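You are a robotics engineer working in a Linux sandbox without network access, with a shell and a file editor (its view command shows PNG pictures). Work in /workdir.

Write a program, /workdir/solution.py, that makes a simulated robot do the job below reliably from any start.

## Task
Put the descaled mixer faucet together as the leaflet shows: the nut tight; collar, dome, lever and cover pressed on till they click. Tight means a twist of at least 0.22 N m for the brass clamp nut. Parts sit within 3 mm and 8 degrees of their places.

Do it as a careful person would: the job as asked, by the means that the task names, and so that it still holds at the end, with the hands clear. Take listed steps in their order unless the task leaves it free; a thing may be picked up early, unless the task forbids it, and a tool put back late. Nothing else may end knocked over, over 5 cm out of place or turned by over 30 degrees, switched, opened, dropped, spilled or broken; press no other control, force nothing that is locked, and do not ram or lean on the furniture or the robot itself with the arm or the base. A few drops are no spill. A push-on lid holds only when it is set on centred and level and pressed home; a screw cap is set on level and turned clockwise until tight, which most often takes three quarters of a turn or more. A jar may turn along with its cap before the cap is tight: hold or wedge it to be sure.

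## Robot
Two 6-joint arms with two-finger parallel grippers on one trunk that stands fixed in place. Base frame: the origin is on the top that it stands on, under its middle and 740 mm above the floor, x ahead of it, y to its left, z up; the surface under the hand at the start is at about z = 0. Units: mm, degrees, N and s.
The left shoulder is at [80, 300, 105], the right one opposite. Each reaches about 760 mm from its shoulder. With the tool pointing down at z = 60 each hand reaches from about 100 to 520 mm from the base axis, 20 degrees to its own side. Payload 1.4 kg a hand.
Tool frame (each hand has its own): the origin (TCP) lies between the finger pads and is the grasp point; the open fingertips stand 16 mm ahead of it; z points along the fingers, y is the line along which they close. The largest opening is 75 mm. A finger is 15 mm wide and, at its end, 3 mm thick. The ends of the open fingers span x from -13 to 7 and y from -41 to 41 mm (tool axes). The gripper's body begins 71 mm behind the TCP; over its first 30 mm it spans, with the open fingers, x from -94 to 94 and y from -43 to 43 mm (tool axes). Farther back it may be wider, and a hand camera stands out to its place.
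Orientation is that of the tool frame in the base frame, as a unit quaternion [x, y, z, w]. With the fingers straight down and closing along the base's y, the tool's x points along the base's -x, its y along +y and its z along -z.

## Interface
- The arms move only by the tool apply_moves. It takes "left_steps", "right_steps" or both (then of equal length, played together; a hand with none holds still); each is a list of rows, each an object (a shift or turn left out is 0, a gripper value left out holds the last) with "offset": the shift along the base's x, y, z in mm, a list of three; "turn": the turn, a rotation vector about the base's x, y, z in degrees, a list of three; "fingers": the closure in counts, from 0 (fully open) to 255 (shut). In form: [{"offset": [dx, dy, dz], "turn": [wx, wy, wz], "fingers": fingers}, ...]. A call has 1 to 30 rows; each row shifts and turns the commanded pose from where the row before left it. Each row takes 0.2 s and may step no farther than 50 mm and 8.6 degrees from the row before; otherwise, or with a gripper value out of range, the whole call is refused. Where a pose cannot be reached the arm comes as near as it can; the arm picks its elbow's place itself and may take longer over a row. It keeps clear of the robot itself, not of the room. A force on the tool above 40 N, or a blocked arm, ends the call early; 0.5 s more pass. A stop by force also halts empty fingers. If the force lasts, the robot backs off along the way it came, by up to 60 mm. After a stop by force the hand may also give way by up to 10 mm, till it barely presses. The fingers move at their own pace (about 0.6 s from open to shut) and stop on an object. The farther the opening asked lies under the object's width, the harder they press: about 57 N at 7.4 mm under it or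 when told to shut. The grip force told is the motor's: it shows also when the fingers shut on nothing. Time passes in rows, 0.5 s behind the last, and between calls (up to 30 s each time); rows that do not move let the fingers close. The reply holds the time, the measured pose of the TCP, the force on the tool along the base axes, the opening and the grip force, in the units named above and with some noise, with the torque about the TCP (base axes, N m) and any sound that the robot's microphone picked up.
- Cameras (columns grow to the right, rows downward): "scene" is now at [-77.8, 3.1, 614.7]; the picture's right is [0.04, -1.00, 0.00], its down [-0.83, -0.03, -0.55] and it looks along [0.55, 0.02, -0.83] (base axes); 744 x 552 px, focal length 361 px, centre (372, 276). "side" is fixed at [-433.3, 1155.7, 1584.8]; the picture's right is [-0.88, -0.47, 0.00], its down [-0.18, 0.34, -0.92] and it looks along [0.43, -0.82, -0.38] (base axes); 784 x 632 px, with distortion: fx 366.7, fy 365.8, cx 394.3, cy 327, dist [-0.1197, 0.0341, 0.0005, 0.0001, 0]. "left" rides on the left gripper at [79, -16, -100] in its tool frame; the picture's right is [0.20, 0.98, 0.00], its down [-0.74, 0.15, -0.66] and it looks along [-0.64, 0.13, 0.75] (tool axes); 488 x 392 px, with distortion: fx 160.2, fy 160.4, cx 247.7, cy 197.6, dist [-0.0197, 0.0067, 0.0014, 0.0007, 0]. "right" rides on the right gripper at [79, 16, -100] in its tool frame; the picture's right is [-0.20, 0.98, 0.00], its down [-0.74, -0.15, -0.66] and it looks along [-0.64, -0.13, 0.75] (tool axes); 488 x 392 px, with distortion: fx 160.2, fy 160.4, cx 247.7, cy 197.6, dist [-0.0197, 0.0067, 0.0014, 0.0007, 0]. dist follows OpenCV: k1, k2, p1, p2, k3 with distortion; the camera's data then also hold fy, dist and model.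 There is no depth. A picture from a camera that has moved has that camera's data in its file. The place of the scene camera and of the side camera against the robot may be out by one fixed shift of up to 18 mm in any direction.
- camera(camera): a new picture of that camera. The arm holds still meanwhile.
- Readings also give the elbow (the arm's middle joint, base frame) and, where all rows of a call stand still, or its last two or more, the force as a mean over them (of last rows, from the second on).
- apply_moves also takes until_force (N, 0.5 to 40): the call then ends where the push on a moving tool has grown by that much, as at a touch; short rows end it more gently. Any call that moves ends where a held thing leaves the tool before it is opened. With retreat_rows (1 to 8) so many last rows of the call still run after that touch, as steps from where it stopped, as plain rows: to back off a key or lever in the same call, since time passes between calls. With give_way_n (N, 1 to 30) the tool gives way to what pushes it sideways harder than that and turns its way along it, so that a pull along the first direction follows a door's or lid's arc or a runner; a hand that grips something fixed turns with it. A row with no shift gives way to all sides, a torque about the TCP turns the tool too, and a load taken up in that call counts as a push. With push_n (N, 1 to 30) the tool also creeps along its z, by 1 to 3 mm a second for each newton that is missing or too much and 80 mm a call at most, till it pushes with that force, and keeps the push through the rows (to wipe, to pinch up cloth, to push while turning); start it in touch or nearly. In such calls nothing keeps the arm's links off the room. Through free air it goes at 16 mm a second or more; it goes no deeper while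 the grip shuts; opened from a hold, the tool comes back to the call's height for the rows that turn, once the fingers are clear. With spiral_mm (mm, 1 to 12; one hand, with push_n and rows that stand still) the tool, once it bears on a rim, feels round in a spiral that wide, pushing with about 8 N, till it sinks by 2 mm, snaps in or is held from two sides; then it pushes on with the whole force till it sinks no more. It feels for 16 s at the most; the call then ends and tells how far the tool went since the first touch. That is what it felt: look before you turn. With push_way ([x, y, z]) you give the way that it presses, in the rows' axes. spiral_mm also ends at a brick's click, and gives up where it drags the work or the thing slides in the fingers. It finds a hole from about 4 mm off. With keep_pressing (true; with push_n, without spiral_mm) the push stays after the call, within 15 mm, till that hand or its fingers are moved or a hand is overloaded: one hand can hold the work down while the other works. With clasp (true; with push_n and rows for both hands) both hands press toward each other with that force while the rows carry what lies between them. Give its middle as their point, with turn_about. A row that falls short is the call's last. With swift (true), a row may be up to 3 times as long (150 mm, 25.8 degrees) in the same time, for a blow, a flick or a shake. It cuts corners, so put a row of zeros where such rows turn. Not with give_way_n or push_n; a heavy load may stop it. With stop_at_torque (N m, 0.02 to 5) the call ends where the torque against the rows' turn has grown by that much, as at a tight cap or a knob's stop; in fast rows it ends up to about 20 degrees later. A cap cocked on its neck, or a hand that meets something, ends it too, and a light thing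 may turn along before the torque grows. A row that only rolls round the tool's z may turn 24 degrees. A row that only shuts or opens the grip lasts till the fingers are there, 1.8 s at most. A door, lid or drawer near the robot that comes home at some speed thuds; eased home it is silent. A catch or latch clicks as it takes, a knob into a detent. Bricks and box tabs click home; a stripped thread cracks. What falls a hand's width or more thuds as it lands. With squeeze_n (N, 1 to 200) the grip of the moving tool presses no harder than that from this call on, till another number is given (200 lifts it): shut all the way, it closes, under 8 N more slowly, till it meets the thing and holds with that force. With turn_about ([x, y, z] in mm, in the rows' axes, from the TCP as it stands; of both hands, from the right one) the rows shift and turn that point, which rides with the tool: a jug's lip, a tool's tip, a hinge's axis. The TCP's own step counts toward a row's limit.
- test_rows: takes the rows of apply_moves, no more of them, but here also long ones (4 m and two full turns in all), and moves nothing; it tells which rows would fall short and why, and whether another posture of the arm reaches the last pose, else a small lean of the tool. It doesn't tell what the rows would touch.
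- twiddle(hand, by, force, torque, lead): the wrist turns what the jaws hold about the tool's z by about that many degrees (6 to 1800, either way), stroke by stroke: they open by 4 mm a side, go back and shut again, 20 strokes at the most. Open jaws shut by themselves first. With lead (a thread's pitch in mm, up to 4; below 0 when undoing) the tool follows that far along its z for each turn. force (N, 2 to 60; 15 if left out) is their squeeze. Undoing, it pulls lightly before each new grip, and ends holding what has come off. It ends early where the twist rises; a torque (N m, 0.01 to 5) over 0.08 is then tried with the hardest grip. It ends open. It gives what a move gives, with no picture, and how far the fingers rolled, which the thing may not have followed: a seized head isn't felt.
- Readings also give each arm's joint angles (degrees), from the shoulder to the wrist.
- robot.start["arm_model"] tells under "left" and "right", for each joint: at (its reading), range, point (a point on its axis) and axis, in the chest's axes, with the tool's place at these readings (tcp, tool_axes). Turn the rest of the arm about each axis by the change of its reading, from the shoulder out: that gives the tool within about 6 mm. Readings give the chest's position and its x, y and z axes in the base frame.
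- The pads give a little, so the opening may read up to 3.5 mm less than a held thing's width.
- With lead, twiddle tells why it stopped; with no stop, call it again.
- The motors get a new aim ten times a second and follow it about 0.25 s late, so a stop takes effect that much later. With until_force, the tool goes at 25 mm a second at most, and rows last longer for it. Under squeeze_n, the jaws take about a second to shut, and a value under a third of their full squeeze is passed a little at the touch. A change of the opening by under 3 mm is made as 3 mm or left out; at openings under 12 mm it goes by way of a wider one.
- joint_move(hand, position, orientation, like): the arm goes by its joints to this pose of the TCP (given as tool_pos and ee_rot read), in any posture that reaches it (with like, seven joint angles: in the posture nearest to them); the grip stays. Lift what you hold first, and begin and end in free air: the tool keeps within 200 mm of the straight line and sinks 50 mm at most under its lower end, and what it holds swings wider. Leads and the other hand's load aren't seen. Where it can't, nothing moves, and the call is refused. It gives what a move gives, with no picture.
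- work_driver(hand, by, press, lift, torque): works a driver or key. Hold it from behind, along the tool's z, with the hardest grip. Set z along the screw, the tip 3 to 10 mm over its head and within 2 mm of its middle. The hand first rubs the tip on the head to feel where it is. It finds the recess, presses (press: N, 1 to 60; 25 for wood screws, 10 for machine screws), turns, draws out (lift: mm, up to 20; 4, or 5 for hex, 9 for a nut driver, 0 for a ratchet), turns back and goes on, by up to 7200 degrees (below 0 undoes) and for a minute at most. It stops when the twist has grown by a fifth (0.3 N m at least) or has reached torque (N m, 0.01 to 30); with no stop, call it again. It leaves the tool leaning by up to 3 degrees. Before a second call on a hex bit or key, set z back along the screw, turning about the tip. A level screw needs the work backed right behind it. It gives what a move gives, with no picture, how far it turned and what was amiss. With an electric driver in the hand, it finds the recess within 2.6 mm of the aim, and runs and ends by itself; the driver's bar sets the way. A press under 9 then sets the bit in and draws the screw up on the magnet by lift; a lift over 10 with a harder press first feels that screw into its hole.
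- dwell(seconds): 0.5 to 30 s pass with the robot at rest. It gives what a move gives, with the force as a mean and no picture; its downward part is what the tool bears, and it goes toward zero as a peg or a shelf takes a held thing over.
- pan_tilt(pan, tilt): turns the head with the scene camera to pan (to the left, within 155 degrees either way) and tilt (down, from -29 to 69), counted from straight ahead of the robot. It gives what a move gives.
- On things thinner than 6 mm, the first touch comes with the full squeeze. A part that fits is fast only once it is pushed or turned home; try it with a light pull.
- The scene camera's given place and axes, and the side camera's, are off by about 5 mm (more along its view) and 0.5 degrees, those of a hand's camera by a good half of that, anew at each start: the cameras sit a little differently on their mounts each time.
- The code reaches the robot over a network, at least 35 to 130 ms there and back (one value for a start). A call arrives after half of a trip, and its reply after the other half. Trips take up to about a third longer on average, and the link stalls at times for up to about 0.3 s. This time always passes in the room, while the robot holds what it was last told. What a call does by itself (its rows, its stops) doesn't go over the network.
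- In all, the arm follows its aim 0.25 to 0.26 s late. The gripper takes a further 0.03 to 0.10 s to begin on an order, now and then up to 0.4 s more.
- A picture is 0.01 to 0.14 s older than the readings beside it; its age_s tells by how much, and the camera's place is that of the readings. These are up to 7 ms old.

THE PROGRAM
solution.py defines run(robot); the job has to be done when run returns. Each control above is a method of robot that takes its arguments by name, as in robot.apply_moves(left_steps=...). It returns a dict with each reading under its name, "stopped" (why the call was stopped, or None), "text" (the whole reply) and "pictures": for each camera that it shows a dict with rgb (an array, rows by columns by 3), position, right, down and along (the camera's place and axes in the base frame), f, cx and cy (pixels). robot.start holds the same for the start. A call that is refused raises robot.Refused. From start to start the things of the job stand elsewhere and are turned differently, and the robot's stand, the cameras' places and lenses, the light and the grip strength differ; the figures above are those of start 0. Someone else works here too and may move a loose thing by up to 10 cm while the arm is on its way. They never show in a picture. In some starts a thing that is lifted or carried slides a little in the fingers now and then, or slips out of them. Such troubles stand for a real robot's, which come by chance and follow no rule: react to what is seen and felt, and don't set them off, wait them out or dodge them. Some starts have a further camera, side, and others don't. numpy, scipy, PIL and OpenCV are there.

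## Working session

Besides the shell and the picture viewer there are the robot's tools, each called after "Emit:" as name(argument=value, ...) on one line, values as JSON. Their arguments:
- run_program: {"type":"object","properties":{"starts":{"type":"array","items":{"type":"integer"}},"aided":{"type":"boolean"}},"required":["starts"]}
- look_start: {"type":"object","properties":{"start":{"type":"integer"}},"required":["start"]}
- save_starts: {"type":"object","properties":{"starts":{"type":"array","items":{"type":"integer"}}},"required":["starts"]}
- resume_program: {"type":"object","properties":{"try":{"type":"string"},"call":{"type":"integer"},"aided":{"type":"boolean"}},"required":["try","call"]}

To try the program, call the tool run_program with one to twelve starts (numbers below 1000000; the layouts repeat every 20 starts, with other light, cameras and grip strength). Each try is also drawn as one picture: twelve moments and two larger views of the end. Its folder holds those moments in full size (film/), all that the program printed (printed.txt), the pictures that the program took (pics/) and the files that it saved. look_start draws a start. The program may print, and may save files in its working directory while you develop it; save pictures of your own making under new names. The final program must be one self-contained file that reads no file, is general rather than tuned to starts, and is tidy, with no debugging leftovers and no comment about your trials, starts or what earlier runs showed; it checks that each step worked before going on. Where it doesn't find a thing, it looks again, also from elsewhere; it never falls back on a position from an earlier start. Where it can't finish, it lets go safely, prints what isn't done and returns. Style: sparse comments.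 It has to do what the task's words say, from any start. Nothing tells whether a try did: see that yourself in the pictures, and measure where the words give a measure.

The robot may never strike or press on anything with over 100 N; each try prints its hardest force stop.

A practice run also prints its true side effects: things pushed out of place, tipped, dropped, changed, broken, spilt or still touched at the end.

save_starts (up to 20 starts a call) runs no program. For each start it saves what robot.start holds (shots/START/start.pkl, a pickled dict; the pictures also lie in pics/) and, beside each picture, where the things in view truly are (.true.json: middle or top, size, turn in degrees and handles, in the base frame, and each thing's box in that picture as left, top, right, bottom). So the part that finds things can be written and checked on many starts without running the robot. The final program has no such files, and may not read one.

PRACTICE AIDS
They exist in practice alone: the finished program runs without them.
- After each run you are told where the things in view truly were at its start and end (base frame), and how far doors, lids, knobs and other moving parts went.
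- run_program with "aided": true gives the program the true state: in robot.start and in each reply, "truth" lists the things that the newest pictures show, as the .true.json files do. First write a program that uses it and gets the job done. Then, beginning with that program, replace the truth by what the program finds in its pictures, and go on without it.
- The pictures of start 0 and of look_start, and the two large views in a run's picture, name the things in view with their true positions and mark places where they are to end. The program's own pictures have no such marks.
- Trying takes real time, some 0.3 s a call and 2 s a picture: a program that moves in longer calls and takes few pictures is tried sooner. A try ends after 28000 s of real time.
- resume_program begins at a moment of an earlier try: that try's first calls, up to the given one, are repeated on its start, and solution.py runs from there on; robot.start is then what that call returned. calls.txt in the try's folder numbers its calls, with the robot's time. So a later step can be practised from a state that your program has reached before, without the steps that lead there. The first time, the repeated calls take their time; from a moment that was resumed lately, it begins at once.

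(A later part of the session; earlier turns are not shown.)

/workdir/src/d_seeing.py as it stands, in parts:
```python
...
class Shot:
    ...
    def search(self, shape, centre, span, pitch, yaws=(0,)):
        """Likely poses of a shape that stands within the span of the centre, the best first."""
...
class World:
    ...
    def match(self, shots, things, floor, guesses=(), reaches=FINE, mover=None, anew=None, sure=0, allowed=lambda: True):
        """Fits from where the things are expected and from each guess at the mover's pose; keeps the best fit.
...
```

Emit:
run_program(starts=[261,262,263,264,265,266,267,268,269,270,271,272], aided=true)

```text
start 261: the program ran to its end; ended at 1578 s after 987 calls; force stops 0; side effects: none; picture: runs/034_start261/film.png
truly, at the start (base frame, mm): faucet body middle [387.0, -27.0, 80.0], turned -80.0 degrees; white glide ring middle [438.0, -251.0, 15.0], turned -84.0 degrees; black seal ring middle [453.0, -390.0, 15.0], turned -84.0 degrees; swivel spout middle [370.0, 295.0, 39.0], turned -90.0 degrees; black seal ring middle [353.0, -261.0, 15.0], turned -84.0 degrees; white glide ring middle [369.0, -400.0, 15.0], turned -84.0 degrees; blue mixer cartridge middle [270.0, -347.0, 41.0], turned 6.0 degrees; chrome collar middle [267.0, -270.0, 10.0], turned -84.0 degrees; brass clamp nut middle [282.0, -419.0, 18.0], turned -84.0 degrees; chrome dome middle [451.0, 160.0, 21.0], turned -90.0 degrees; mixer lever middle [308.0, 205.0, 20.0], turned -90.0 degrees; yellow tray middle [361.0, -330.0, 6.0], turned -84.0 degrees; orange tray middle [363.0, 230.0, 17.0], turned -90.0 degrees; faucet leaflet middle [620.0, 235.0, 133.0], turned -89.0 degrees; label feeder middle [366.0,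 500.0, -262.0], turned -90.0 degrees
truly, at the end (base frame, mm): faucet body middle [386.0, -26.0, 80.0], turned -80.0 degrees; white glide ring middle [438.0, -251.0, 15.0], turned -84.0 degrees; black seal ring middle [453.0, -390.0, 15.0], turned -84.0 degrees; swivel spout middle [370.0, 295.0, 39.0], turned -90.0 degrees; black seal ring middle [386.0, -27.0, 78.0], turned -51.0 degrees; blue mixer cartridge middle [270.0, -347.0, 41.0], turned 6.0 degrees; chrome collar middle [267.0, -270.0, 10.0], turned -84.0 degrees; brass clamp nut middle [282.0, -419.0, 18.0], turned -84.0 degrees; chrome dome middle [451.0, 160.0, 21.0], turned -90.0 degrees; mixer lever middle [308.0, 205.0, 20.0], turned -90.0 degrees; yellow tray middle [361.0, -330.0, 6.0], turned -84.0 degrees; orange tray middle [363.0, 230.0, 17.0], turned -90.0 degrees; faucet leaflet middle [620.0, 235.0, 133.0], turned -89.0 degrees
Setback: injected slip.
Setback: the black seal ring does not seat.
Setback: the black seal ring does not seat.
Setback: the black seal ring does not seat.
Setback: the black seal ring does not seat.
Setback: no grasp suits the black seal ring.
Setback: no grasp suits the black seal ring.
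Setback: no grasp suits the black seal ring.
Setback: no grasp suits the black seal ring.
Setback: no grasp suits the black seal ring.
Setback: no grasp suits the black seal ring.
Setback: no grasp suits the black seal ring.
Setback: no grasp suits the black seal ring.
Setback: no grasp suits the black seal ring.
Setback: no grasp suits the black seal ring.
Stopped: no grasp suits the black seal ring. Not done: black seal ring, spout, black seal ring, white glide ring, collar, cartridge, nut, dome, lever, cover.

start 262: the program ran to its end; ended at 783 s after 437 calls; force stops 0; side effects: none; picture: runs/034_start262/film.png
truly, at the start (base frame, mm): faucet body middle [400.0, -20.0, 80.0], turned -78.0 degrees; white glide ring middle [478.0, -253.0, 15.0], turned -96.0 degrees; black seal ring middle [464.0, -392.0, 15.0], turned -96.0 degrees; swivel spout middle [370.0, 295.0, 39.0], turned -90.0 degrees; black seal ring middle [393.0, -244.0, 15.0], turned -96.0 degrees; white glide ring middle [379.0, -384.0, 15.0], turned -96.0 degrees; blue mixer cartridge middle [294.0, -311.0, 41.0], turned -6.0 degrees; chrome collar middle [307.0, -236.0, 10.0], turned -96.0 degrees; brass clamp nut middle [291.0, -385.0, 18.0], turned -96.0 degrees; chrome dome middle [451.0, 160.0, 21.0], turned -90.0 degrees; mixer lever middle [308.0, 205.0, 20.0], turned -90.0 degrees; yellow tray middle [386.0, -314.0, 6.0], turned -96.0 degrees; orange tray middle [363.0, 230.0, 17.0], turned -90.0 degrees; faucet leaflet middle [630.0, 236.0, 133.0], turned -89.0 degrees; address label middle [340.0, 500.0, -225.0], turned -90.0 degrees; cream tray middle [405.0, 290.0, -294.0], turned -90.0 degrees
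truly, at the end (base frame, mm): faucet body middle [400.0, -20.0, 80.0], turned -78.0 degrees; white glide ring middle [400.0, -21.0, 77.0], turned -64.0 degrees; black seal ring middle [400.0, -20.0, 128.0], turned -33.0 degrees; swivel spout middle [349.0, 29.0, 119.0], turned -134.0 degrees; black seal ring middle [400.0, -20.0, 82.0], turned -57.0 degrees; white glide ring middle [400.0, -20.0, 133.0], turned -43.0 degrees; blue mixer cartridge middle [294.0, -311.0, 41.0], turned -6.0 degrees; chrome collar middle [509.0, 53.0, 6.0], turned -87.0 degrees; brass clamp nut middle [291.0, -385.0, 18.0], turned -96.0 degrees; chrome dome middle [451.0, 160.0, 21.0], turned -90.0 degrees; mixer lever middle [308.0, 205.0, 20.0], turned -90.0 degrees; grey screw cover middle [278.0, 142.0, 10.0], turned -90.0 degrees; orange tray middle [363.0, 230.0, 17.0], turned -90.0 degrees; yellow tray middle [386.0, -314.0, 6.0], turned -96.0 degrees; faucet leaflet middle [630.0, 236.0, 133.0], turned -89.0 degrees
Setback: injected slip.
Setback: no grasp suits the collar.
Setback: no grasp suits the collar.
Setback: no grasp suits the collar.
Setback: no grasp suits the collar.
Setback: no grasp suits the collar.
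Setback: no grasp suits the collar.
Setback: no grasp suits the collar.
Setback: no grasp suits the collar.
Setback: no grasp suits the collar.
Setback: no grasp suits the collar.
Setback: no grasp suits the collar.
Setback: no grasp suits the collar.
Setback: no grasp suits the collar.
Stopped: no grasp suits the collar. Not done: collar, cartridge, nut, dome, lever, cover.

start 263: the program ran to its end; ended at 2819 s after 1963 calls; force stops 12, the hardest at 40 N; side effects: none; picture: runs/034_start263/film.png
truly, at the start (base frame, mm): faucet body middle [302.0, -145.0, 80.0], turned -95.0 degrees; white glide ring middle [400.0, -333.0, 15.0], turned -79.0 degrees; black seal ring middle [428.0, -470.0, 15.0], turned -79.0 degrees; swivel spout middle [320.0, 195.0, 39.0], turned -90.0 degrees; black seal ring middle [317.0, -350.0, 15.0], turned -79.0 degrees; white glide ring middle [344.0, -487.0, 15.0], turned -79.0 degrees; blue mixer cartridge middle [242.0, -443.0, 41.0], turned 11.0 degrees; chrome collar middle [231.0, -367.0, 10.0], turned -79.0 degrees; brass clamp nut middle [260.0, -515.0, 18.0], turned -79.0 degrees; chrome dome middle [401.0, 60.0, 21.0], turned -90.0 degrees; mixer lever middle [258.0, 105.0, 20.0], turned -90.0 degrees; grey screw cover middle [228.0, 42.0, 10.0], turned -90.0 degrees; yellow tray middle [330.0, -419.0, 6.0], turned -79.0 degrees; orange tray middle [313.0, 130.0, 17.0], turned -90.0 degrees; faucet leaflet middle [565.0, 114.0, 133.0], turned -90.0 degrees; label feeder middle [316.0, 400.0, -262.0], turned -90.0 degrees
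truly, at the end (base frame, mm): faucet body middle [305.0, -143.0, 80.0], turned -95.0 degrees; white glide ring middle [400.0, -333.0, 15.0], turned -79.0 degrees; black seal ring middle [428.0, -470.0, 15.0], turned -79.0 degrees; swivel spout middle [320.0, 195.0, 39.0], turned -90.0 degrees; black seal ring middle [306.0, -143.0, 78.0], turned -30.0 degrees; white glide ring middle [244.0, -304.0, 11.0], turned 169.0 degrees; blue mixer cartridge middle [242.0, -443.0, 41.0], turned 11.0 degrees; chrome collar middle [232.0, -367.0, 10.0], turned -79.0 degrees; brass clamp nut middle [261.0, -514.0, 18.0], turned -79.0 degrees; chrome dome middle [401.0, 60.0, 21.0], turned -90.0 degrees; mixer lever middle [258.0, 105.0, 20.0], turned -90.0 degrees; grey screw cover middle [228.0, 42.0, 10.0], turned -90.0 degrees; yellow tray middle [331.0, -419.0, 6.0], turned -79.0 degrees; orange tray middle [313.0, 130.0, 17.0], turned -90.0 degrees; faucet leaflet middle [581.0, 79.0, 133.0], turned -90.0 degrees
Setback: the grip missed the white glide ring.
Setback: injected slip.
Setback: the grip missed the white glide ring.
Setback: the white glide ring does not seat.
Setback: injected slip.
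Setback: the left hand met something.
Setback: the left hand met something.
Setback: the left hand met something.
Setback: the left hand met something.
Setback: the black seal ring does not seat.
Setback: the left hand met something.
Setback: the left hand met something.
Setback: the black seal ring does not seat.
Setback: the black seal ring does not seat.
Setback: the left hand met something.
Setback: the black seal ring does not seat.
Setback: the left hand met something.
Setback: the left hand met something.
Stopped: the left hand met something. Not done: black seal ring, spout, black seal ring, white glide ring, collar, cartridge, nut, dome, lever, cover.

start 264: the program ran to its end; ended at 4200 s after 3213 calls; force stops 0; side effects: none; picture: runs/034_start264/film.png
truly, at the start (base frame, mm): faucet body middle [357.0, -53.0, 80.0], turned -82.0 degrees; white glide ring middle [447.0, -252.0, 15.0], turned -90.0 degrees; black seal ring middle [448.0, -392.0, 15.0], turned -90.0 degrees; swivel spout middle [370.0, 295.0, 39.0], turned -90.0 degrees; black seal ring middle [362.0, -252.0, 15.0], turned -90.0 degrees; white glide ring middle [363.0, -392.0, 15.0], turned -90.0 degrees; blue mixer cartridge middle [270.0, -329.0, 41.0], turned 0.0 degrees; chrome collar middle [275.0, -253.0, 10.0], turned -90.0 degrees; brass clamp nut middle [275.0, -403.0, 18.0], turned -90.0 degrees; chrome dome middle [451.0, 160.0, 21.0], turned -90.0 degrees; mixer lever middle [308.0, 205.0, 20.0], turned -90.0 degrees; yellow tray middle [362.0, -322.0, 6.0], turned -90.0 degrees; orange tray middle [363.0, 230.0, 17.0], turned -90.0 degrees; faucet leaflet middle [618.0, 268.0, 133.0], turned -92.0 degrees; label feeder middle [366.0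, 500.0, -262.0], turned -90.0 degrees
truly, at the end (base frame, mm): faucet body middle [381.0, -30.0, 80.0], turned -80.0 degrees; white glide ring middle [382.0, -31.0, 77.0], turned -63.0 degrees; black seal ring middle [371.0, -50.0, 141.0], turned 165.0 degrees; swivel spout middle [331.0, 20.0, 119.0], turned -135.0 degrees; black seal ring middle [381.0, -31.0, 82.0], turned 154.0 degrees; white glide ring middle [366.0, -381.0, 15.0], turned -95.0 degrees; blue mixer cartridge middle [271.0, -329.0, 41.0], turned 0.0 degrees; chrome collar middle [275.0, -253.0, 10.0], turned -90.0 degrees; brass clamp nut middle [275.0, -403.0, 18.0], turned -90.0 degrees; chrome dome middle [451.0, 160.0, 21.0], turned -90.0 degrees; mixer lever middle [308.0, 205.0, 20.0], turned -90.0 degrees; yellow tray middle [363.0, -323.0, 6.0], turned -90.0 degrees; orange tray middle [363.0, 230.0, 17.0], turned -90.0 degrees; faucet leaflet middle [618.0, 268.0, 133.0], turned -92.0 degrees
Setback: injected slip.
Setback: injected slip.
Setback: the black seal ring does not seat.
Setback: the grip missed the black seal ring.
Setback: the grip missed the black seal ring.
Setback: the grip missed the black seal ring.
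Setback: injected slip.
Setback: the white glide ring does not go on.
Setback: the white glide ring does not go on.
Setback: the white glide ring does not go on.
Setback: the white glide ring does not go on.
Setback: the white glide ring does not go on.
Setback: the white glide ring does not go on.
Setback: the white glide ring does not go on.
Setback: the white glide ring does not go on.
Setback: the white glide ring does not go on.
Setback: the white glide ring does not go on.
Setback: the white glide ring does not go on.
Setback: the white glide ring does not go on.
Setback: the white glide ring slid in the grip.
Setback: the white glide ring does not go on.
Stopped: the white glide ring does not go on. Not done: white glide ring, collar, cartridge, nut, dome, lever, cover.

start 265: the program ran to its end; ended at 4496 s after 3287 calls; force stops 1, the hardest at 42 N; side effects: none; picture: runs/034_start265/film.png
truly, at the start (base frame, mm): faucet body middle [301.0, 66.0, 80.0], turned -102.0 degrees; white glide ring middle [364.0, -155.0, 15.0], turned -90.0 degrees; black seal ring middle [363.0, -295.0, 15.0], turned -90.0 degrees; swivel spout middle [272.0, 393.0, 39.0], turned -90.0 degrees; black seal ring middle [279.0, -155.0, 15.0], turned -90.0 degrees; white glide ring middle [278.0, -295.0, 15.0], turned -90.0 degrees; blue mixer cartridge middle [187.0, -231.0, 41.0], turned 0.0 degrees; chrome collar middle [192.0, -155.0, 10.0], turned -90.0 degrees; brass clamp nut middle [190.0, -305.0, 18.0], turned -90.0 degrees; chrome dome middle [352.0, 258.0, 21.0], turned -90.0 degrees; mixer lever middle [209.0, 303.0, 20.0], turned -90.0 degrees; faucet leaflet middle [531.0, 362.0, 133.0], turned -90.0 degrees; yellow tray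 middle [279.0, -225.0, 6.0], turned -90.0 degrees; orange tray middle [264.0, 328.0, 17.0], turned -90.0 degrees
truly, at the end (base frame, mm): faucet body middle [301.0, 66.0, 80.0], turned -102.0 degrees; white glide ring middle [300.0, 67.0, 133.0], turned -69.0 degrees; black seal ring middle [300.0, 67.0, 128.0], turned -30.0 degrees; swivel spout middle [276.0, 133.0, 119.0], turned -160.0 degrees; black seal ring middle [301.0, 66.0, 82.0], turned -45.0 degrees; white glide ring middle [301.0, 66.0, 77.0], turned -139.0 degrees; blue mixer cartridge middle [187.0, -231.0, 41.0], turned 0.0 degrees; chrome collar middle [165.0, 101.0, 6.0], turned -62.0 degrees; brass clamp nut middle [190.0, -305.0, 18.0], turned -90.0 degrees; chrome dome middle [352.0, 258.0, 21.0], turned -90.0 degrees; mixer lever middle [209.0, 303.0, 20.0], turned -90.0 degrees; orange tray middle [264.0, 328.0, 17.0], turned -90.0 degrees; yellow tray middle [279.0, -225.0, 6.0], turned -90.0 degrees; faucet leaflet middle [531.0, 362.0, 133.0], turned -90.0 degrees
Setback: injected slip.
Setback: the white glide ring is not where it was.
Setback: injected slip.
Setback: the white glide ring does not seat.
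Setback: the white glide ring does not seat.
Setback: the white glide ring does not seat.
Setback: injected slip.
Setback: the grip missed the collar.
Setback: the collar does not seat.
Setback: the collar does not seat.
Setback: the collar does not seat.
Setback: the collar does not seat.
Setback: the collar does not seat.
Setback: the collar does not seat.
Setback: the collar does not seat.
Setback: the collar does not seat.
Setback: the collar does not seat.
Setback: the collar does not seat.
Setback: the collar does not seat.
Setback: the collar does not seat.
Stopped: the collar does not seat. Not done: collar, cartridge, nut, dome, lever, cover.

start 266: the program ran to its end; ended at 4192 s after 2996 calls; force stops 1, the hardest at 40 N; side effects: none; picture: runs/034_start266/film.png
truly, at the start (base frame, mm): faucet body middle [318.0, 37.0, 80.0], turned -95.0 degrees; white glide ring middle [389.0, -142.0, 15.0], turned -88.0 degrees; black seal ring middle [395.0, -282.0, 15.0], turned -88.0 degrees; swivel spout middle [320.0, 395.0, 39.0], turned -90.0 degrees; black seal ring middle [305.0, -145.0, 15.0], turned -88.0 degrees; white glide ring middle [310.0, -285.0, 15.0], turned -88.0 degrees; blue mixer cartridge middle [215.0, -225.0, 41.0], turned 2.0 degrees; chrome collar middle [218.0, -148.0, 10.0], turned -88.0 degrees; brass clamp nut middle [222.0, -298.0, 18.0], turned -88.0 degrees; chrome dome middle [401.0, 260.0, 21.0], turned -90.0 degrees; mixer lever middle [258.0, 305.0, 20.0], turned -90.0 degrees; orange tray middle [313.0, 330.0, 17.0], turned -90.0 degrees; yellow tray middle [307.0, -215.0, 6.0], turned -88.0 degrees; faucet leaflet middle [586.0, 373.0, 133.0], turned -90.0 degrees
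truly, at the end (base frame, mm): faucet body middle [318.0, 37.0, 80.0], turned -95.0 degrees; white glide ring middle [318.0, 37.0, 77.0], turned -72.0 degrees; black seal ring middle [318.0, 37.0, 128.0], turned 118.0 degrees; swivel spout middle [284.0, 100.0, 119.0], turned -152.0 degrees; black seal ring middle [318.0, 37.0, 82.0], turned -42.0 degrees; white glide ring middle [318.0, 38.0, 133.0], turned -132.0 degrees; blue mixer cartridge middle [215.0, -225.0, 41.0], turned 2.0 degrees; chrome collar middle [283.0, 35.0, 81.0], turned -79.0 degrees; brass clamp nut middle [222.0, -298.0, 18.0], turned -88.0 degrees; chrome dome middle [401.0, 260.0, 21.0], turned -90.0 degrees; mixer lever middle [258.0, 305.0, 20.0], turned -90.0 degrees; grey screw cover middle [228.0, 242.0, 10.0], turned -90.0 degrees; orange tray middle [313.0, 330.0, 17.0], turned -90.0 degrees; yellow tray middle [307.0, -215.0, 6.0], turned -88.0 degrees; faucet leaflet middle [586.0, 373.0, 133.0], turned -90.0 degrees
Setback: injected slip.
Setback: the grip missed the white glide ring.
Setback: injected slip.
Setback: the black seal ring does not seat.
Setback: the black seal ring does not seat.
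Setback: injected slip.
Setback: injected slip.
Setback: the collar does not seat.
Setback: the collar does not seat.
Setback: the collar does not seat.
Setback: the grip missed the collar.
Setback: the collar does not seat.
Setback: the collar does not seat.
Setback: the collar does not seat.
Setback: the grip missed the collar.
Setback: the collar does not seat.
Setback: the collar does not seat.
Setback: the collar does not seat.
Setback: the collar does not seat.
Setback: the collar does not seat.
Stopped: the collar does not seat. Not done: collar, cartridge, nut, dome, lever, cover.

start 267: the program ran to its end; ended at 4512 s after 3224 calls; force stops 0; side effects: none; picture: runs/034_start267/film.png
truly, at the start (base frame, mm): faucet body middle [286.0, -44.0, 80.0], turned -104.0 degrees; white glide ring middle [416.0, -244.0, 15.0], turned -85.0 degrees; black seal ring middle [427.0, -384.0, 15.0], turned -85.0 degrees; swivel spout middle [321.0, 298.0, 39.0], turned -91.0 degrees; black seal ring middle [331.0, -251.0, 15.0], turned -85.0 degrees; white glide ring middle [343.0, -391.0, 15.0], turned -85.0 degrees; blue mixer cartridge middle [246.0, -335.0, 41.0], turned 5.0 degrees; chrome collar middle [245.0, -258.0, 10.0], turned -85.0 degrees; brass clamp nut middle [256.0, -408.0, 18.0], turned -85.0 degrees; chrome dome middle [400.0, 162.0, 21.0], turned -91.0 degrees; mixer lever middle [258.0, 209.0, 20.0], turned -91.0 degrees; yellow tray middle [337.0, -321.0, 6.0], turned -85.0 degrees; orange tray middle [313.0, 233.0, 17.0], turned -91.0 degrees; faucet leaflet middle [563.0, 240.0, 133.0], turned -90.0 degrees; label feeder middle [316.0, 500.0, -262.0], turned -90.0 degrees
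truly, at the end (base frame, mm): faucet body middle [285.0, -41.0, 80.0], turned -105.0 degrees; white glide ring middle [416.0, -244.0, 15.0], turned -85.0 degrees; black seal ring middle [285.0, -42.0, 88.0], turned -19.0 degrees; swivel spout middle [259.0, 124.0, 22.0], turned 50.0 degrees; black seal ring middle [284.0, -42.0, 83.0], turned -41.0 degrees; white glide ring middle [284.0, -41.0, 78.0], turned -27.0 degrees; blue mixer cartridge middle [246.0, -335.0, 41.0], turned 5.0 degrees; chrome collar middle [245.0, -258.0, 10.0], turned -85.0 degrees; brass clamp nut middle [256.0, -408.0, 18.0], turned -85.0 degrees; chrome dome middle [400.0, 162.0, 21.0], turned -91.0 degrees; mixer lever middle [258.0, 209.0, 20.0], turned -91.0 degrees; grey screw cover middle [227.0, 146.0, 10.0], turned -91.0 degrees; yellow tray middle [337.0, -321.0, 6.0], turned -85.0 degrees; orange tray middle [313.0, 233.0, 17.0], turned -91.0 degrees; faucet leaflet middle [563.0, 240.0, 133.0], turned -90.0 degrees
Setback: injected slip.
Setback: injected slip.
Setback: the spout does not point the right way.
Setback: the black seal ring does not seat.
Setback: the black seal ring does not seat.
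Setback: the black seal ring does not seat.
Setback: the black seal ring does not seat.
Setback: the black seal ring does not seat.
Setback: the black seal ring does not seat.
Setback: the black seal ring does not seat.
Setback: the black seal ring does not seat.
Setback: the black seal ring does not seat.
Setback: the black seal ring does not seat.
Setback: the black seal ring does not seat.
Setback: the black seal ring does not seat.
Setback: the black seal ring does not seat.
Setback: the black seal ring does not seat.
Stopped: the black seal ring does not seat. Not done: black seal ring, white glide ring, collar, cartridge, nut, dome, lever, cover.

start 268: the program ran to its end; ended at 1577 s after 1197 calls; force stops 0; side effects: none; picture: runs/034_start268/film.png
truly, at the start (base frame, mm): faucet body middle [307.0, 65.0, 80.0], turned -69.0 degrees; white glide ring middle [391.0, -149.0, 15.0], turned -82.0 degrees; black seal ring middle [410.0, -288.0, 15.0], turned -82.0 degrees; swivel spout middle [320.0, 395.0, 39.0], turned -90.0 degrees; black seal ring middle [307.0, -161.0, 15.0], turned -82.0 degrees; white glide ring middle [326.0, -299.0, 15.0], turned -82.0 degrees; blue mixer cartridge middle [226.0, -249.0, 41.0], turned 8.0 degrees; chrome collar middle [220.0, -173.0, 10.0], turned -82.0 degrees; brass clamp nut middle [240.0, -321.0, 18.0], turned -82.0 degrees; chrome dome middle [401.0, 260.0, 21.0], turned -90.0 degrees; mixer lever middle [258.0, 305.0, 20.0], turned -90.0 degrees; orange tray middle [313.0, 330.0, 17.0], turned -90.0 degrees; yellow tray middle [316.0, -230.0, 6.0], turned -82.0 degrees; faucet leaflet middle [568.0, 336.0, 133.0], turned -91.0 degrees
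truly, at the end (base frame, mm): faucet body middle [310.0, 65.0, 80.0], turned -70.0 degrees; white glide ring middle [309.0, 65.0, 133.0], turned -8.0 degrees; black seal ring middle [309.0, 65.0, 128.0], turned 37.0 degrees; swivel spout middle [255.0, 20.0, 119.0], turned -51.0 degrees; black seal ring middle [310.0, 65.0, 82.0], turned 19.0 degrees; white glide ring middle [310.0, 65.0, 77.0], turned 47.0 degrees; blue mixer cartridge middle [308.0, 64.0, 164.0], turned -69.0 degrees; chrome collar middle [310.0, 65.0, 142.0], turned -45.0 degrees; brass clamp nut middle [141.0, 121.0, 14.0], turned 48.0 degrees; chrome dome middle [401.0, 260.0, 21.0], turned -90.0 degrees; mixer lever middle [258.0, 305.0, 20.0], turned -90.0 degrees; grey screw cover middle [228.0, 242.0, 10.0], turned -90.0 degrees; orange tray middle [313.0, 330.0, 17.0], turned -90.0 degrees; yellow tray middle [316.0, -230.0, 6.0], turned -82.0 degrees; faucet leaflet middle [568.0, 336.0, 133.0], turned -91.0 degrees
Setback: injected slip.
Setback: the nut is not where it was.
Setback: the nut does not go on.
Setback: the right hand lost what it held.
Setback: the grip missed the nut.
Setback: the grip missed the nut.
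Setback: the grip missed the nut.
Setback: no grasp suits the nut.
Setback: no grasp suits the nut.
Setback: no grasp suits the nut.
Setback: no grasp suits the nut.
Setback: no grasp suits the nut.
Setback: no grasp suits the nut.
Setback: no grasp suits the nut.
Stopped: no grasp suits the nut. Not done: nut, dome, lever, cover.

start 269: the program ran to its end; ended at 3761 s after 2739 calls; force stops 0; side effects: none; picture: runs/034_start269/film.png
truly, at the start (base frame, mm): faucet body middle [350.0, 3.0, 80.0], turned -114.0 degrees; white glide ring middle [462.0, -222.0, 15.0], turned -98.0 degrees; black seal ring middle [443.0, -361.0, 15.0], turned -98.0 degrees; swivel spout middle [370.0, 345.0, 39.0], turned -90.0 degrees; black seal ring middle [378.0, -210.0, 15.0], turned -98.0 degrees; white glide ring middle [359.0, -349.0, 15.0], turned -98.0 degrees; blue mixer cartridge middle [277.0, -273.0, 41.0], turned -8.0 degrees; chrome collar middle [292.0, -198.0, 10.0], turned -98.0 degrees; brass clamp nut middle [270.0, -347.0, 18.0], turned -98.0 degrees; chrome dome middle [451.0, 210.0, 21.0], turned -90.0 degrees; mixer lever middle [308.0, 255.0, 20.0], turned -90.0 degrees; orange tray middle [363.0, 280.0, 17.0], turned -90.0 degrees; yellow tray middle [369.0, -280.0, 6.0], turned -98.0 degrees; faucet leaflet middle [627.0, 306.0, 133.0], turned -89.0 degrees
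truly, at the end (base frame, mm): faucet body middle [350.0, 3.0, 80.0], turned -114.0 degrees; white glide ring middle [350.0, 3.0, 77.0], turned -58.0 degrees; black seal ring middle [350.0, 3.0, 128.0], turned -43.0 degrees; swivel spout middle [335.0, 73.0, 119.0], turned -168.0 degrees; black seal ring middle [350.0, 3.0, 82.0], turned -66.0 degrees; white glide ring middle [350.0, 4.0, 133.0], turned -43.0 degrees; blue mixer cartridge middle [-16.0, 92.0, 17.0], turned 171.0 degrees; chrome collar middle [350.0, 3.0, 142.0], turned -130.0 degrees; brass clamp nut middle [270.0, -347.0, 18.0], turned -98.0 degrees; chrome dome middle [451.0, 210.0, 21.0], turned -90.0 degrees; mixer lever middle [308.0, 255.0, 20.0], turned -90.0 degrees; grey screw cover middle [278.0, 192.0, 10.0], turned -90.0 degrees; orange tray middle [363.0, 280.0, 17.0], turned -90.0 degrees; yellow tray middle [369.0, -280.0, 6.0], turned -98.0 degrees; faucet leaflet middle [627.0, 306.0, 133.0], turned -89.0 degrees
Setback: injected slip.
Setback: injected slip.
Setback: injected slip.
Setback: injected slip.
Setback: injected slip.
Setback: injected slip.
Setback: the cartridge does not seat.
Setback: the cartridge does not seat.
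Setback: the cartridge does not seat.
Setback: the cartridge does not seat.
Setback: the cartridge does not seat.
Setback: the cartridge does not seat.
Setback: the cartridge does not seat.
Setback: the cartridge does not seat.
Setback: the cartridge does not seat.
Setback: the cartridge does not seat.
Setback: the cartridge does not seat.
Setback: the cartridge does not seat.
Setback: the cartridge does not seat.
Stopped: the cartridge does not seat. Not done: cartridge, nut, dome, lever, cover.

start 270: the program ran to its end; ended at 2810 s after 1942 calls; force stops 9, the hardest at 44 N; side effects: none; picture: runs/034_start270/film.png
truly, at the start (base frame, mm): faucet body middle [376.0, -4.0, 80.0], turned -85.0 degrees; white glide ring middle [482.0, -216.0, 15.0], turned -94.0 degrees; black seal ring middle [472.0, -356.0, 15.0], turned -94.0 degrees; swivel spout middle [370.0, 345.0, 39.0], turned -90.0 degrees; black seal ring middle [397.0, -210.0, 15.0], turned -94.0 degrees; white glide ring middle [387.0, -350.0, 15.0], turned -94.0 degrees; blue mixer cartridge middle [300.0, -280.0, 41.0], turned -4.0 degrees; chrome collar middle [310.0, -204.0, 10.0], turned -94.0 degrees; brass clamp nut middle [299.0, -354.0, 18.0], turned -94.0 degrees; chrome dome middle [451.0, 210.0, 21.0], turned -90.0 degrees; mixer lever middle [308.0, 255.0, 20.0], turned -90.0 degrees; yellow tray middle [392.0, -280.0, 6.0], turned -94.0 degrees; orange tray middle [363.0, 280.0, 17.0], turned -90.0 degrees; faucet leaflet middle [618.0, 279.0, 133.0], turned -92.0 degrees
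truly, at the end (base frame, mm): faucet body middle [376.0, -5.0, 80.0], turned -85.0 degrees; white glide ring middle [377.0, -5.0, 77.0], turned -64.0 degrees; black seal ring middle [376.0, -5.0, 128.0], turned 1.0 degrees; swivel spout middle [341.0, 56.0, 88.0], turned 30.0 degrees; black seal ring middle [377.0, -5.0, 82.0], turned 4.0 degrees; white glide ring middle [376.0, -5.0, 133.0], turned -160.0 degrees; blue mixer cartridge middle [300.0, -280.0, 41.0], turned -4.0 degrees; chrome collar middle [458.0, 116.0, 6.0], turned -146.0 degrees; brass clamp nut middle [299.0, -354.0, 18.0], turned -94.0 degrees; chrome dome middle [452.0, 212.0, 21.0], turned -90.0 degrees; mixer lever middle [308.0, 256.0, 20.0], turned -90.0 degrees; orange tray middle [363.0, 283.0, 17.0], turned -89.0 degrees; yellow tray middle [392.0, -280.0, 6.0], turned -94.0 degrees; faucet leaflet middle [624.0, 288.0, 133.0], turned -92.0 degrees
Setback: injected slip.
Setback: the white glide ring slid in the grip.
Setback: injected slip.
Setback: the black seal ring does not seat.
Setback: injected slip.
Setback: the spout does not seat.
Setback: the spout does not seat.
Setback: the spout does not seat.
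Setback: the spout does not seat.
Setback: the spout does not seat.
Setback: the grip missed the black seal ring.
Setback: injected slip.
Setback: the white glide ring does not seat.
Setback: the right hand met something.
Setback: the white glide ring slid in the grip.
Setback: injected slip.
Setback: the grip missed the collar.
Setback: the collar is not where it was.
Setback: the collar is not where it was.
Setback: the collar is not where it was.
Setback: the grip missed the collar.
Setback: the left hand met something.
Setback: the left hand met something.
Setback: the left hand met something.
Setback: the left hand met something.
Setback: the left hand met something.
Setback: the left hand met something.
Setback: the left hand met something.
Setback: the left hand met something.
Stopped: the left hand met something. Not done: collar, cartridge, nut, dome, lever, cover.

start 271: the program ran to its end; ended at 4046 s after 3166 calls; force stops 0; side effects: none; picture: runs/034_start271/film.png
truly, at the start (base frame, mm): faucet body middle [347.0, -35.0, 80.0], turned -72.0 degrees; white glide ring middle [437.0, -245.0, 15.0], turned -83.0 degrees; black seal ring middle [455.0, -384.0, 15.0], turned -83.0 degrees; swivel spout middle [370.0, 295.0, 39.0], turned -90.0 degrees; black seal ring middle [353.0, -255.0, 15.0], turned -83.0 degrees; white glide ring middle [371.0, -394.0, 15.0], turned -83.0 degrees; blue mixer cartridge middle [271.0, -343.0, 41.0], turned 7.0 degrees; chrome collar middle [267.0, -267.0, 10.0], turned -83.0 degrees; brass clamp nut middle [285.0, -415.0, 18.0], turned -83.0 degrees; chrome dome middle [451.0, 160.0, 21.0], turned -90.0 degrees; mixer lever middle [308.0, 205.0, 20.0], turned -90.0 degrees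; grey screw cover middle [278.0, 142.0, 10.0], turned -90.0 degrees; orange tray middle [363.0, 230.0, 17.0], turned -90.0 degrees; yellow tray middle [362.0, -325.0, 6.0], turned -83.0 degrees; faucet leaflet middle [616.0, 217.0, 133.0], turned -88.0 degrees; label feeder middle [366.0, 500.0, -262.0], turned -90.0 degrees
truly, at the end (base frame, mm): faucet body middle [347.0, -35.0, 80.0], turned -72.0 degrees; white glide ring middle [347.0, -34.0, 133.0], turned -46.0 degrees; black seal ring middle [347.0, -35.0, 128.0], turned -61.0 degrees; swivel spout middle [290.0, 6.0, 119.0], turned -126.0 degrees; black seal ring middle [348.0, -35.0, 82.0], turned -43.0 degrees; white glide ring middle [348.0, -35.0, 77.0], turned 0.0 degrees; blue mixer cartridge middle [252.0, -389.0, 22.0], turned 140.0 degrees; chrome collar middle [347.0, -35.0, 142.0], turned -68.0 degrees; brass clamp nut middle [285.0, -416.0, 18.0], turned -83.0 degrees; chrome dome middle [451.0, 160.0, 21.0], turned -90.0 degrees; mixer lever middle [308.0, 205.0, 20.0], turned -90.0 degrees; grey screw cover middle [278.0, 142.0, 10.0], turned -90.0 degrees; yellow tray middle [362.0, -325.0, 6.0], turned -83.0 degrees; orange tray middle [363.0, 230.0, 17.0], turned -90.0 degrees; faucet leaflet middle [616.0, 217.0, 133.0], turned -88.0 degrees
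Setback: injected slip.
Setback: the black seal ring does not seat.
Setback: injected slip.
Setback: the right hand lost what it held.
Setback: the cartridge does not seat.
Setback: the cartridge does not seat.
Setback: the cartridge does not seat.
Setback: the cartridge does not seat.
Setback: the cartridge does not seat.
Setback: the cartridge does not seat.
Setback: the cartridge does not seat.
Setback: the cartridge does not seat.
Setback: the cartridge does not seat.
Setback: the cartridge does not seat.
Setback: the cartridge does not seat.
Setback: the cartridge does not seat.
Setback: the cartridge does not seat.
Stopped: the cartridge does not seat. Not done: cartridge, nut, dome, lever, cover.

start 272: the program ran to its end; ended at 4825 s after 3152 calls; force stops 7, the hardest at 40 N; side effects: none; picture: runs/034_start272/film.png
truly, at the start (base frame, mm): faucet body middle [354.0, -3.0, 80.0], turned -81.0 degrees; white glide ring middle [414.0, -192.0, 15.0], turned -89.0 degrees; black seal ring middle [417.0, -332.0, 15.0], turned -89.0 degrees; swivel spout middle [320.0, 345.0, 39.0], turned -90.0 degrees; black seal ring middle [329.0, -194.0, 15.0], turned -89.0 degrees; white glide ring middle [332.0, -334.0, 15.0], turned -89.0 degrees; blue mixer cartridge middle [239.0, -272.0, 41.0], turned 1.0 degrees; chrome collar middle [242.0, -195.0, 10.0], turned -89.0 degrees; brass clamp nut middle [245.0, -345.0, 18.0], turned -89.0 degrees; chrome dome middle [401.0, 210.0, 21.0], turned -90.0 degrees; mixer lever middle [258.0, 255.0, 20.0], turned -90.0 degrees; yellow tray middle [331.0, -264.0, 6.0], turned -89.0 degrees; orange tray middle [313.0, 280.0, 17.0], turned -90.0 degrees; faucet leaflet middle [562.0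, 312.0, 133.0], turned -90.0 degrees
truly, at the end (base frame, mm): faucet body middle [355.0, -4.0, 80.0], turned -81.0 degrees; white glide ring middle [355.0, -4.0, 77.0], turned -58.0 degrees; black seal ring middle [355.0, -4.0, 128.0], turned -59.0 degrees; swivel spout middle [305.0, 48.0, 119.0], turned -136.0 degrees; black seal ring middle [355.0, -4.0, 82.0], turned -58.0 degrees; white glide ring middle [354.0, -3.0, 133.0], turned -118.0 degrees; blue mixer cartridge middle [353.0, -4.0, 163.0], turned -81.0 degrees; chrome collar middle [355.0, -4.0, 142.0], turned -52.0 degrees; brass clamp nut middle [355.0, -4.0, 163.0], turned -24.0 degrees; chrome dome middle [367.0, 64.0, 70.0], turned -116.0 degrees; mixer lever middle [258.0, 255.0, 20.0], turned -90.0 degrees; orange tray middle [313.0, 280.0, 17.0], turned -90.0 degrees; yellow tray middle [332.0, -263.0, 6.0], turned -89.0 degrees; faucet leaflet middle [562.0, 312.0, 133.0], turned -90.0 degrees
Setback: injected slip.
Setback: the black seal ring does not seat.
Setback: injected slip.
Setback: the grip missed the black seal ring.
Setback: injected slip.
Setback: injected slip.
Setback: the left hand lost what it held.
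Setback: the left hand lost what it held.
Setback: the dome does not seat.
Setback: the dome does not seat.
Setback: the left hand lost what it held.
Setback: the dome does not seat.
Setback: the left hand lost what it held.
Setback: the grip missed the dome.
Setback: the dome does not seat.
Setback: the left hand lost what it held.
Setback: the left hand lost what it held.
Setback: the dome does not seat.
Setback: the left hand lost what it held.
Stopped: the left hand lost what it held. Not done: dome, lever, cover.
```

```bash
cd /workdir; cat > dev/ev.py <<'E'
"""ev.py RUN [n]: for each injected slip, the next n lines of interest"""
import sys,re
L=[l.rstrip() for l in open(f'/workdir/runs/{sys.argv[1]}/log.txt')]; n=int(sys.argv[2]) if len(sys.argv)>2 else 5; only=sys.argv[3] if len(sys.argv)>3 else ''
left=0
for l in L:
    if 'INJECT' in l: left=n+1 if only in l else 0
    if re.match(r'CHECKPOINT \d+ ',l):
        if left: print('   DONE',l.split()[1])
        left=0
    if left and re.search(r'INJECT|released|confirm|take off|SETBACK (?!inj)|plan|gripped|lifted',l):
        l=re.sub(r' (fast|lean|joints|arm|post|room)=(\[.*?\]|\S+)','',l); l=re.sub(r'(\d)\.\d*(?=[\] ])',r'\1',re.sub(r'met=0\.','met=.',l).replace('met=.','met=_')); l=re.sub(r'\[ +','[',re.sub(' +',' ',l)); l=re.sub(r' (yell|oran)\.\d+','',l)
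        print(l); left-=1
E
for s in 261 262 263 264 265 266; do echo == $s; python dev/ev.py 034_start$s 3; done
```

```text
== 261
[53] INJECT rim WR on [1 3 176] t0 y37.0
[59] released WR on [0 -0 72] t0 y36 TRUE [5 18 109] t71 y43 | body.68 | body.72 #11 met=_55
[61] released WR on [-0 0 75] t0 y36 TRUE [5 18 109] t71 y43 | body.68 | body.72 #12 met=0
[87] released WR on [0 -0 75] t0 y36 TRUE [156 -57 0] t180 y166 | body.79 | body.83 #13 met=0
== 262
[319] INJECT rim coll on [-4 7 174] t1 y20.4
[325] released coll on [-0 -0 130] t0 y20 TRUE [-122 -49 0] t180 y-9 | body.59 | body.72 #49 met=_41
[341] confirm coll at [502 -164 10 ] t21 y-147 TRUE [509 53 0] t180 y-177 | body.63 #53 met=0
[345] confirm coll at [502 -164 10 ] t21 y-147 TRUE [509 53 0] t180 y-177 | body.62 #54 met=0
== 263
[70] INJECT near WR on [5 -3 175] t0 y27.5
[76] released WR on [0 -0 75] t0 y27 TRUE [64 -9 53] t180 y-75 | body.74 | body.80 #15 met=0
[84] confirm WR at [243 -126 52] t0 y-155 TRUE [239 -130 53] t180 y100 | body.70 #17 met=_78
[85] plan WR at [243 -126 52] t0 y-155 heading=33.4
[306] INJECT rim BR on [2 -0 173] t0 y45.4
[312] released BR on [-0 0 153] t20 y44 TRUE [1 1 143] t20 y59 | body.56 | body.69 #46 met=_72
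[314] released BR on [-0 0 153] t19 y42 TRUE [1 1 143] t20 y59 | body.55 | body.69 #47 met=_72
[345] released BR on [0 0 75] t0 y42 TRUE [0 -1 75] t0 y65 | body.68 | body.74 #48 met=_72
== 264
[49] INJECT rim WR on [0 0 171] t0 y26.4
[55] released WR on [0 -0 75] t0 y26 TRUE [1 0 75] t0 y17 | body.68 | body.80 #11 met=_78
[57] released WR on [0 -0 75] t0 y26 TRUE [1 0 75] t0 y17 | body.67 | body.80 #12 met=_77
   DONE 0
[72] INJECT near BR on [12 -9 180] t0 y24.7
[78] released BR on [0 0 80] t0 y24 TRUE [20 1 114] t82 y89 | body.58 | body.75 #16 met=0
[86] confirm BR at [468 62 11] t22 y-146 TRUE [337 -57 114] t82 y-83 | body.69 #18 met=0
[90] confirm BR at [468 61 11] t22 y-146 TRUE [337 -57 114] t82 y-83 | body.67 #19 met=0
[567] INJECT rim BR on [-3 5 176 ] t0 y44.4
[573] released BR on [0 0 125] t0 y44 TRUE [-6 10 121] t60 y66 | body.61 | body.62 #85 met=0
[594] confirm BR at [375 82 9] t21 y-127 TRUE [381 -31 80] t180 y64 | body.55 #90 met=0
[598] confirm BR at [375 82 9] t21 y-127 TRUE [381 -31 80] t180 y64 | body.65 #91 met=0
== 265
[59] INJECT near WR on [7 8 193 ] t0 y81.6
[65] released WR on [0 0 75] t0 y81 TRUE [60 -31 53] t180 y-36 | body.73 | body.78 #12 met=0
[73] confirm WR at [256 100 56 ] t2 y-112 TRUE [249 109 53] t180 y132 | body.81 #14 met=_89
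[86] plan WR at [256 100 56 ] t2 y-112 heading=-45.4
[385] INJECT near WR on [8 21 179 ] t0 y45.9
[391] released WR on [-0 -0 126] t0 y45 TRUE [9 20 117] t64 y46 | body.53 | body.68 #52 met=_6
[423] confirm WR at [599 192 9] t28 y-145 TRUE [301 66 75] t180 y137 | body.00 #60 met=0
[427] confirm WR at [599 192 9] t28 y-145 TRUE [301 66 75] t180 y137 | body.68 #61 met=0
[1182] INJECT near coll on [11 -6 183] t0 y-7.6
[1188] released coll on [8 4 147] t24 y-2 TRUE [27 1 105] t74 y10 | body.50 | body.62 #164 met=_41
[1192] take off coll on [8 4 147] t26 y-1 TRUE [27 1 105] t74 y10 | body.55 | body.60 #165
[1198] gripped coll on [8 4 147] t26 y-1 opening=37.4
== 266
[53] INJECT rim WR on [6 2 177] t0 y30.7
[59] released WR on [0 0 75] t0 y30 TRUE [132 18 0] t0 y13 | body.69 | body.79 #11 met=0
[67] confirm WR at [193 33 0] t0 y-153 TRUE [185 31 0] t0 y-172 | body.79 #13 met=_85
[68] plan WR at [193 33 0] t0 y-153 heading=-33.4
[298] INJECT rim BR on [-4 -2 168] t0 y51.9
[304] released BR on [0 0 125] t0 y52 TRUE [-7 -3 125] t47 y47 | body.54 | body.64 #43 met=0
[344] confirm BR at [567 39 0 ] t0 y-136 TRUE [318 37 80] t0 y-133 | body.46 #53 met=0
[348] confirm BR at [568 39 0 ] t0 y-136 TRUE [318 37 80] t0 y-133 | body.56 #54 met=0
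[772] INJECT early WR at [323 -247 96] t0 y-175.4
[784] confirm WR at [323 -247 9 ] t9 y-175 TRUE [312 -254 4] t11 y-173 | body.62 #116 met=_85
[785] plan WR at [323 -247 9 ] t9 y-175 heading=91.3
[794] gripped WR at [322 -247 7] t9 y-175 opening=52.0
[868] INJECT rim coll on [7 -4 173] t0 y13.9
[874] released coll on [-0 0 132] t0 y13 TRUE [35 5 43] t90 y16 | body.56 | body.71 #131 met=_4
[886] confirm coll at [442 178 0] t0 y-169 TRUE [283 35 43] t90 y-169 | body.66 #134 met=0
[890] confirm coll at [442 178 0] t0 y-169 TRUE [283 35 43] t90 y-169 | body.67 #135 met=0
```

```bash
cd /workdir && for s in 267 268 269 270 271 272; do echo == $s; python dev/ev.py 034_start$s 2 | cut -c1-110; done
```

```text
== 267
[98] INJECT early BR at [313 -245 106] t0 y-176.3
[110] confirm BR at [312 -247 7] t13 y-176 TRUE [323 -236 4] t15 y-167 | body.67 #20 met=_94
[111] plan BR at [312 -247 7] t13 y-176 heading=11.8
[189] INJECT rim spou on [2 0 169] t0 y-55.2
[195] released spou on [-0 -0 85] t0 y-55 TRUE [130 -187 -11] t90 y154 | body.57 | body.76 #31 met=0
[207] confirm spou at [320 20 48] t2 y-144 TRUE [205 169 -11] t90 y-40 | body.60 #34 met=0
== 268
[415] INJECT near nut on [17 -11 220] t0 y61.2
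[421] released nut on [0 0 149] t0 y61 TRUE [209 -60 0] t180 y-53 | body.64 | body.59 #61 met=0
[433] confirm nut on [18 34 52] t0 y61 TRUE [209 -60 0] t180 y-53 | body.64 #64 met=_44
== 269
[53] INJECT rim WR on [4 1 174] t0 y59.4
[59] released WR on [1 0 153] t32 y45 TRUE [3 0 133] t33 y47 | body.61 | body.66 #11 met=_69
[63] take off WR on [1 0 153 ] t32 y45 TRUE [3 0 133] t33 y47 | body.80 | body.65 #12
[116] INJECT early BR at [375 -190 165] t3 y-177.2
[128] confirm BR at [373 -192 7] t8 y-177 TRUE [372 -191 3] t9 y176 | body.67 #22 met=_82
[129] plan BR at [373 -192 7] t8 y-177 heading=18.3
[184] INJECT early spou at [437 341 116] t1 y179.9
[196] confirm spou at [438 345 4 ] t0 y-179 TRUE [438 344 4] t0 y-180 | body.00 #33 met=_52
[197] plan spou at [438 345 4 ] t0 y-179 heading=36.9
[278] INJECT rim BR on [1 0 170] t0 y79.4
[284] released BR on [-0 -0 151 ] t12 y79 TRUE [0 0 142] t13 y69 | body.58 | body.51 #45 met=_74
[286] released BR on [-0 -0 150] t13 y-0 TRUE [0 0 142] t13 y69 | body.60 | body.52 #46 met=_72
[362] INJECT early coll at [300 -175 133] t0 y-179.9
[374] confirm coll at [298 -174 9] t10 y-179 TRUE [297 -176 4] t9 y172 | body.73 #59 met=_7
[375] plan coll at [298 -174 9] t10 y-179 heading=78.0
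[458] INJECT near cart on [13 -15 179] t0 y-0.1
[464] released cart on [-0 0 127] t0 y-0 TRUE [370 69 -9] t90 y-75 | body.65 | body.60 #72 met=0
[549] released cart on [0 0 127] t0 y-0 TRUE [370 69 -9] t90 y-75 | body.70 | body.63 #93 met=0
== 270
[53] INJECT early WR at [469 -215 72] t2 y-179.5
[65] confirm WR at [471 -216 12] t0 y-179 TRUE [477 -215 12] t0 y176 | body.69 #13 met=_86
[66] plan WR at [471 -216 12] t0 y-179 heading=11.5
[200] INJECT near BR on [-3 -9 182] t0 y23.9
[206] released BR on [0 0 80] t0 y23 TRUE [-9 -18 104] t82 y59 | body.56 | body.73 #37 met=0
[226] confirm BR at [518 136 10] t27 y-154 TRUE [383 15 104] t82 y-116 | body.56 #42 met=0
[567] INJECT near spou on [4 -21 170] t0 y-54.8
[573] released spou on [-3 2 88] t2 y-54 TRUE [9 -203 -30] t169 y27 | body.69 | body.80 #91 met=_36
[575] released spou on [0 0 85] t0 y-54 TRUE [9 -203 -30] t169 y27 | body.67 | body.81 #92 met=0
[1313] INJECT near WR on [-4 -8 180 ] t0 y48.3
[1319] released WR on [-0 0 126 ] t0 y48 TRUE [-5 -9 127] t51 y48 | body.56 | body.63 #148 met=_78
[1347] confirm WR at [470 253 12 ] t0 y-126 TRUE [377 -5 75] t0 y-154 | body.00 #155 met=0
[1732] INJECT near coll on [-1 -11 171] t0 y-2.4
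[1738] released coll on [-0 0 131] t0 y-2 TRUE [-78 -125 0] t0 y-57 | body.62 | body.67 #205 met=_43
[1754] confirm coll at [437 124 0 ] t0 y-177 TRUE [444 126 0] t0 y128 | body.59 #209 met=_52
== 271
[219] INJECT near BR on [-10 -12 177] t0 y39.6
[225] released BR on [-0 0 125] t0 y40 TRUE [-12 -11 123] t60 y46 | body.55 | body.61 #34 met=0
[234] confirm BR at [457 108 14] t23 y-122 TRUE [348 -35 80] t0 y-133 | body.00 #36 met=0
[572] INJECT near coll on [1 17 178 ] t0 y27.6
[578] released coll on [-0 -0 132] t0 y27 TRUE [75 139 -3] t15 y45 | body.67 | body.68 #89 met=_43
[598] confirm coll at [476 80 2] t0 y-134 TRUE [319 -190 -3] t15 y-117 | body.60 #94 met=0
== 272
[62] INJECT rim WR on [4 -0 175] t0 y18.2
[68] released WR on [-1 -1 152] t20 y44 TRUE [0 1 142] t16 y20 | body.62 | body.59 #14 met=_59
[72] take off WR on [-1 -1 152] t20 y44 TRUE [0 1 142] t16 y20 | body.70 | body.61 #15
[387] INJECT early BR at [412 -307 160] t1 y-177.2
[399] confirm BR at [409 -311 8] t7 y-176 TRUE [409 -314 3] t9 y-165 | body.69 #48 met=_9
[400] plan BR at [409 -311 8] t7 y-176 heading=-2.1
[472] INJECT early WR at [335 -292 114] t0 y-174.1
[484] confirm WR at [335 -292 9] t8 y-174 TRUE [336 -295 4] t9 y-173 | body.63 #63 met=_86
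[485] plan WR at [335 -292 9] t8 y-174 heading=81.8
[830] INJECT way dome at [365 69 222] t0 y159.4
[850] confirm dome at [388 -85 52] t0 y159 TRUE [367 65 53] t0 y154 | body.64 #100 met=0
[854] confirm dome at [388 -84 52] t0 y159 TRUE [367 65 53] t0 y154 | body.64 #101 met=0
```

```bash
cd /workdir && grep -l "left the tool" runs/0[0-3]*/calls.txt runs/0[0-3]*/log.txt 2>/dev/null | cut -d/ -f2 | sort -u | paste -sd' '; for r in 032_start273 032_start277 032_start283; do grep -n -B7 "left the tool" runs/$r/calls.txt | cut -c1-110 | tail -8; done
```

```text
016_start0 027_start211 028_start223 034_start268 034_start271 034_start272
```

```bash
cd /workdir && head -3 runs/032_start273/calls.txt | cut -c1-250; for r in 027_start211 028_start223 034_start268 034_start271; do echo == $r; grep -B3 -A1 "left the tool" runs/$r/log.txt | cut -c1-190 | head -6; done; ls runs/032_start283 | head; grep -c . runs/032_start283/calls.txt; grep -i -n "stop\|thud" runs/032_start2{73,77,83}/calls.txt | cut -c1-200 | head
```

```text
1 1.8 s apply_moves
2 1.9 s camera
3 3.7 s apply_moves
== 027_start211
    apply_moves stopped: None | stops so far: 1, the hardest at 40 N
    apply_moves stopped: None | stops so far: 1, the hardest at 40 N
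    apply_moves stopped: None | stops so far: 1, the hardest at 40 N
    apply_moves stopped: stopped in row 2 (right hand): the held thing left the tool; the commanded pose is now the measured one | stops so far: 1, the hardest at 40 N stopped in row 2 (righ
Traceback (most recent call last):
== 028_start223
[191] approach BR at [ 437.8 -464.1   11.9] t0.0 y180.0 TRUE [ 428 -471   12] t0 y-169 | yell.60 #34 met=0.83
[197] gripped BR at [ 437.8 -464.1   11.9] t0.0 y180.0 opening=5.1
[199] lifted BR at [ 442.5 -463.3   75.3] t1.0 y-179.9 palm [ 0  0 -1][0 1 0] TRUE [ 432 -469   74] t2 y-166 | #35 met=0.89 opening=5.1
    apply_moves stopped: stopped in row 5 (right hand): the held thing left the tool; the commanded pose is now the measured one | stopped in row 5 (right hand): the held thing left the tool
[201] SETBACK the right hand lost what it held
--
== 034_start268
[848] gripped nut at [100.   53.6   1. ] t0.0 y-98.2 opening=47.4
    apply_moves stopped: None | right hand out of reach, approached as far as the arm can: row 2 (row 2: the arm would meet the other arm; short by 8.0 mm and 0.0 degrees)
[850] lifted nut at [101.3  52.4   3.2] t1.4 y-98.1 palm [0 0 0][0 1 0] TRUE [94 50  1] t180 y144 | #108 met=0.49 opening=47.4
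    apply_moves stopped: stopped in row 5 (right hand): the held thing left the tool; the commanded pose is now the measured one | stopped in row 5 (right hand): the held thing left the tool
[854] SETBACK the right hand lost what it held
== 034_start271
[704] approach cart at [ 257.  -346.4    4. ] t0.0 y139.9 TRUE [ 277 -341    4] t0 y141 | body.00 yell.56 #109 met=0.68
[709] gripped cart at [ 257.  -346.4    4. ] t0.0 y139.9 opening=23.8
[711] lifted cart at [ 252.3 -346.6   60.7] t1.2 y139.6 palm [ 0  0 -1][0 0 0] TRUE [ 272 -340   60] t2 y141 | #110 met=0.68 opening=23.8
    apply_moves stopped: stopped in row 8 (right hand): the held thing left the tool; the commanded pose is now the measured one | heard: thud stopped in row 8 (right hand): the held thing l
[713] SETBACK the right hand lost what it held
calls.txt
film
film.png
pics
printed.txt
solution.py
928
```

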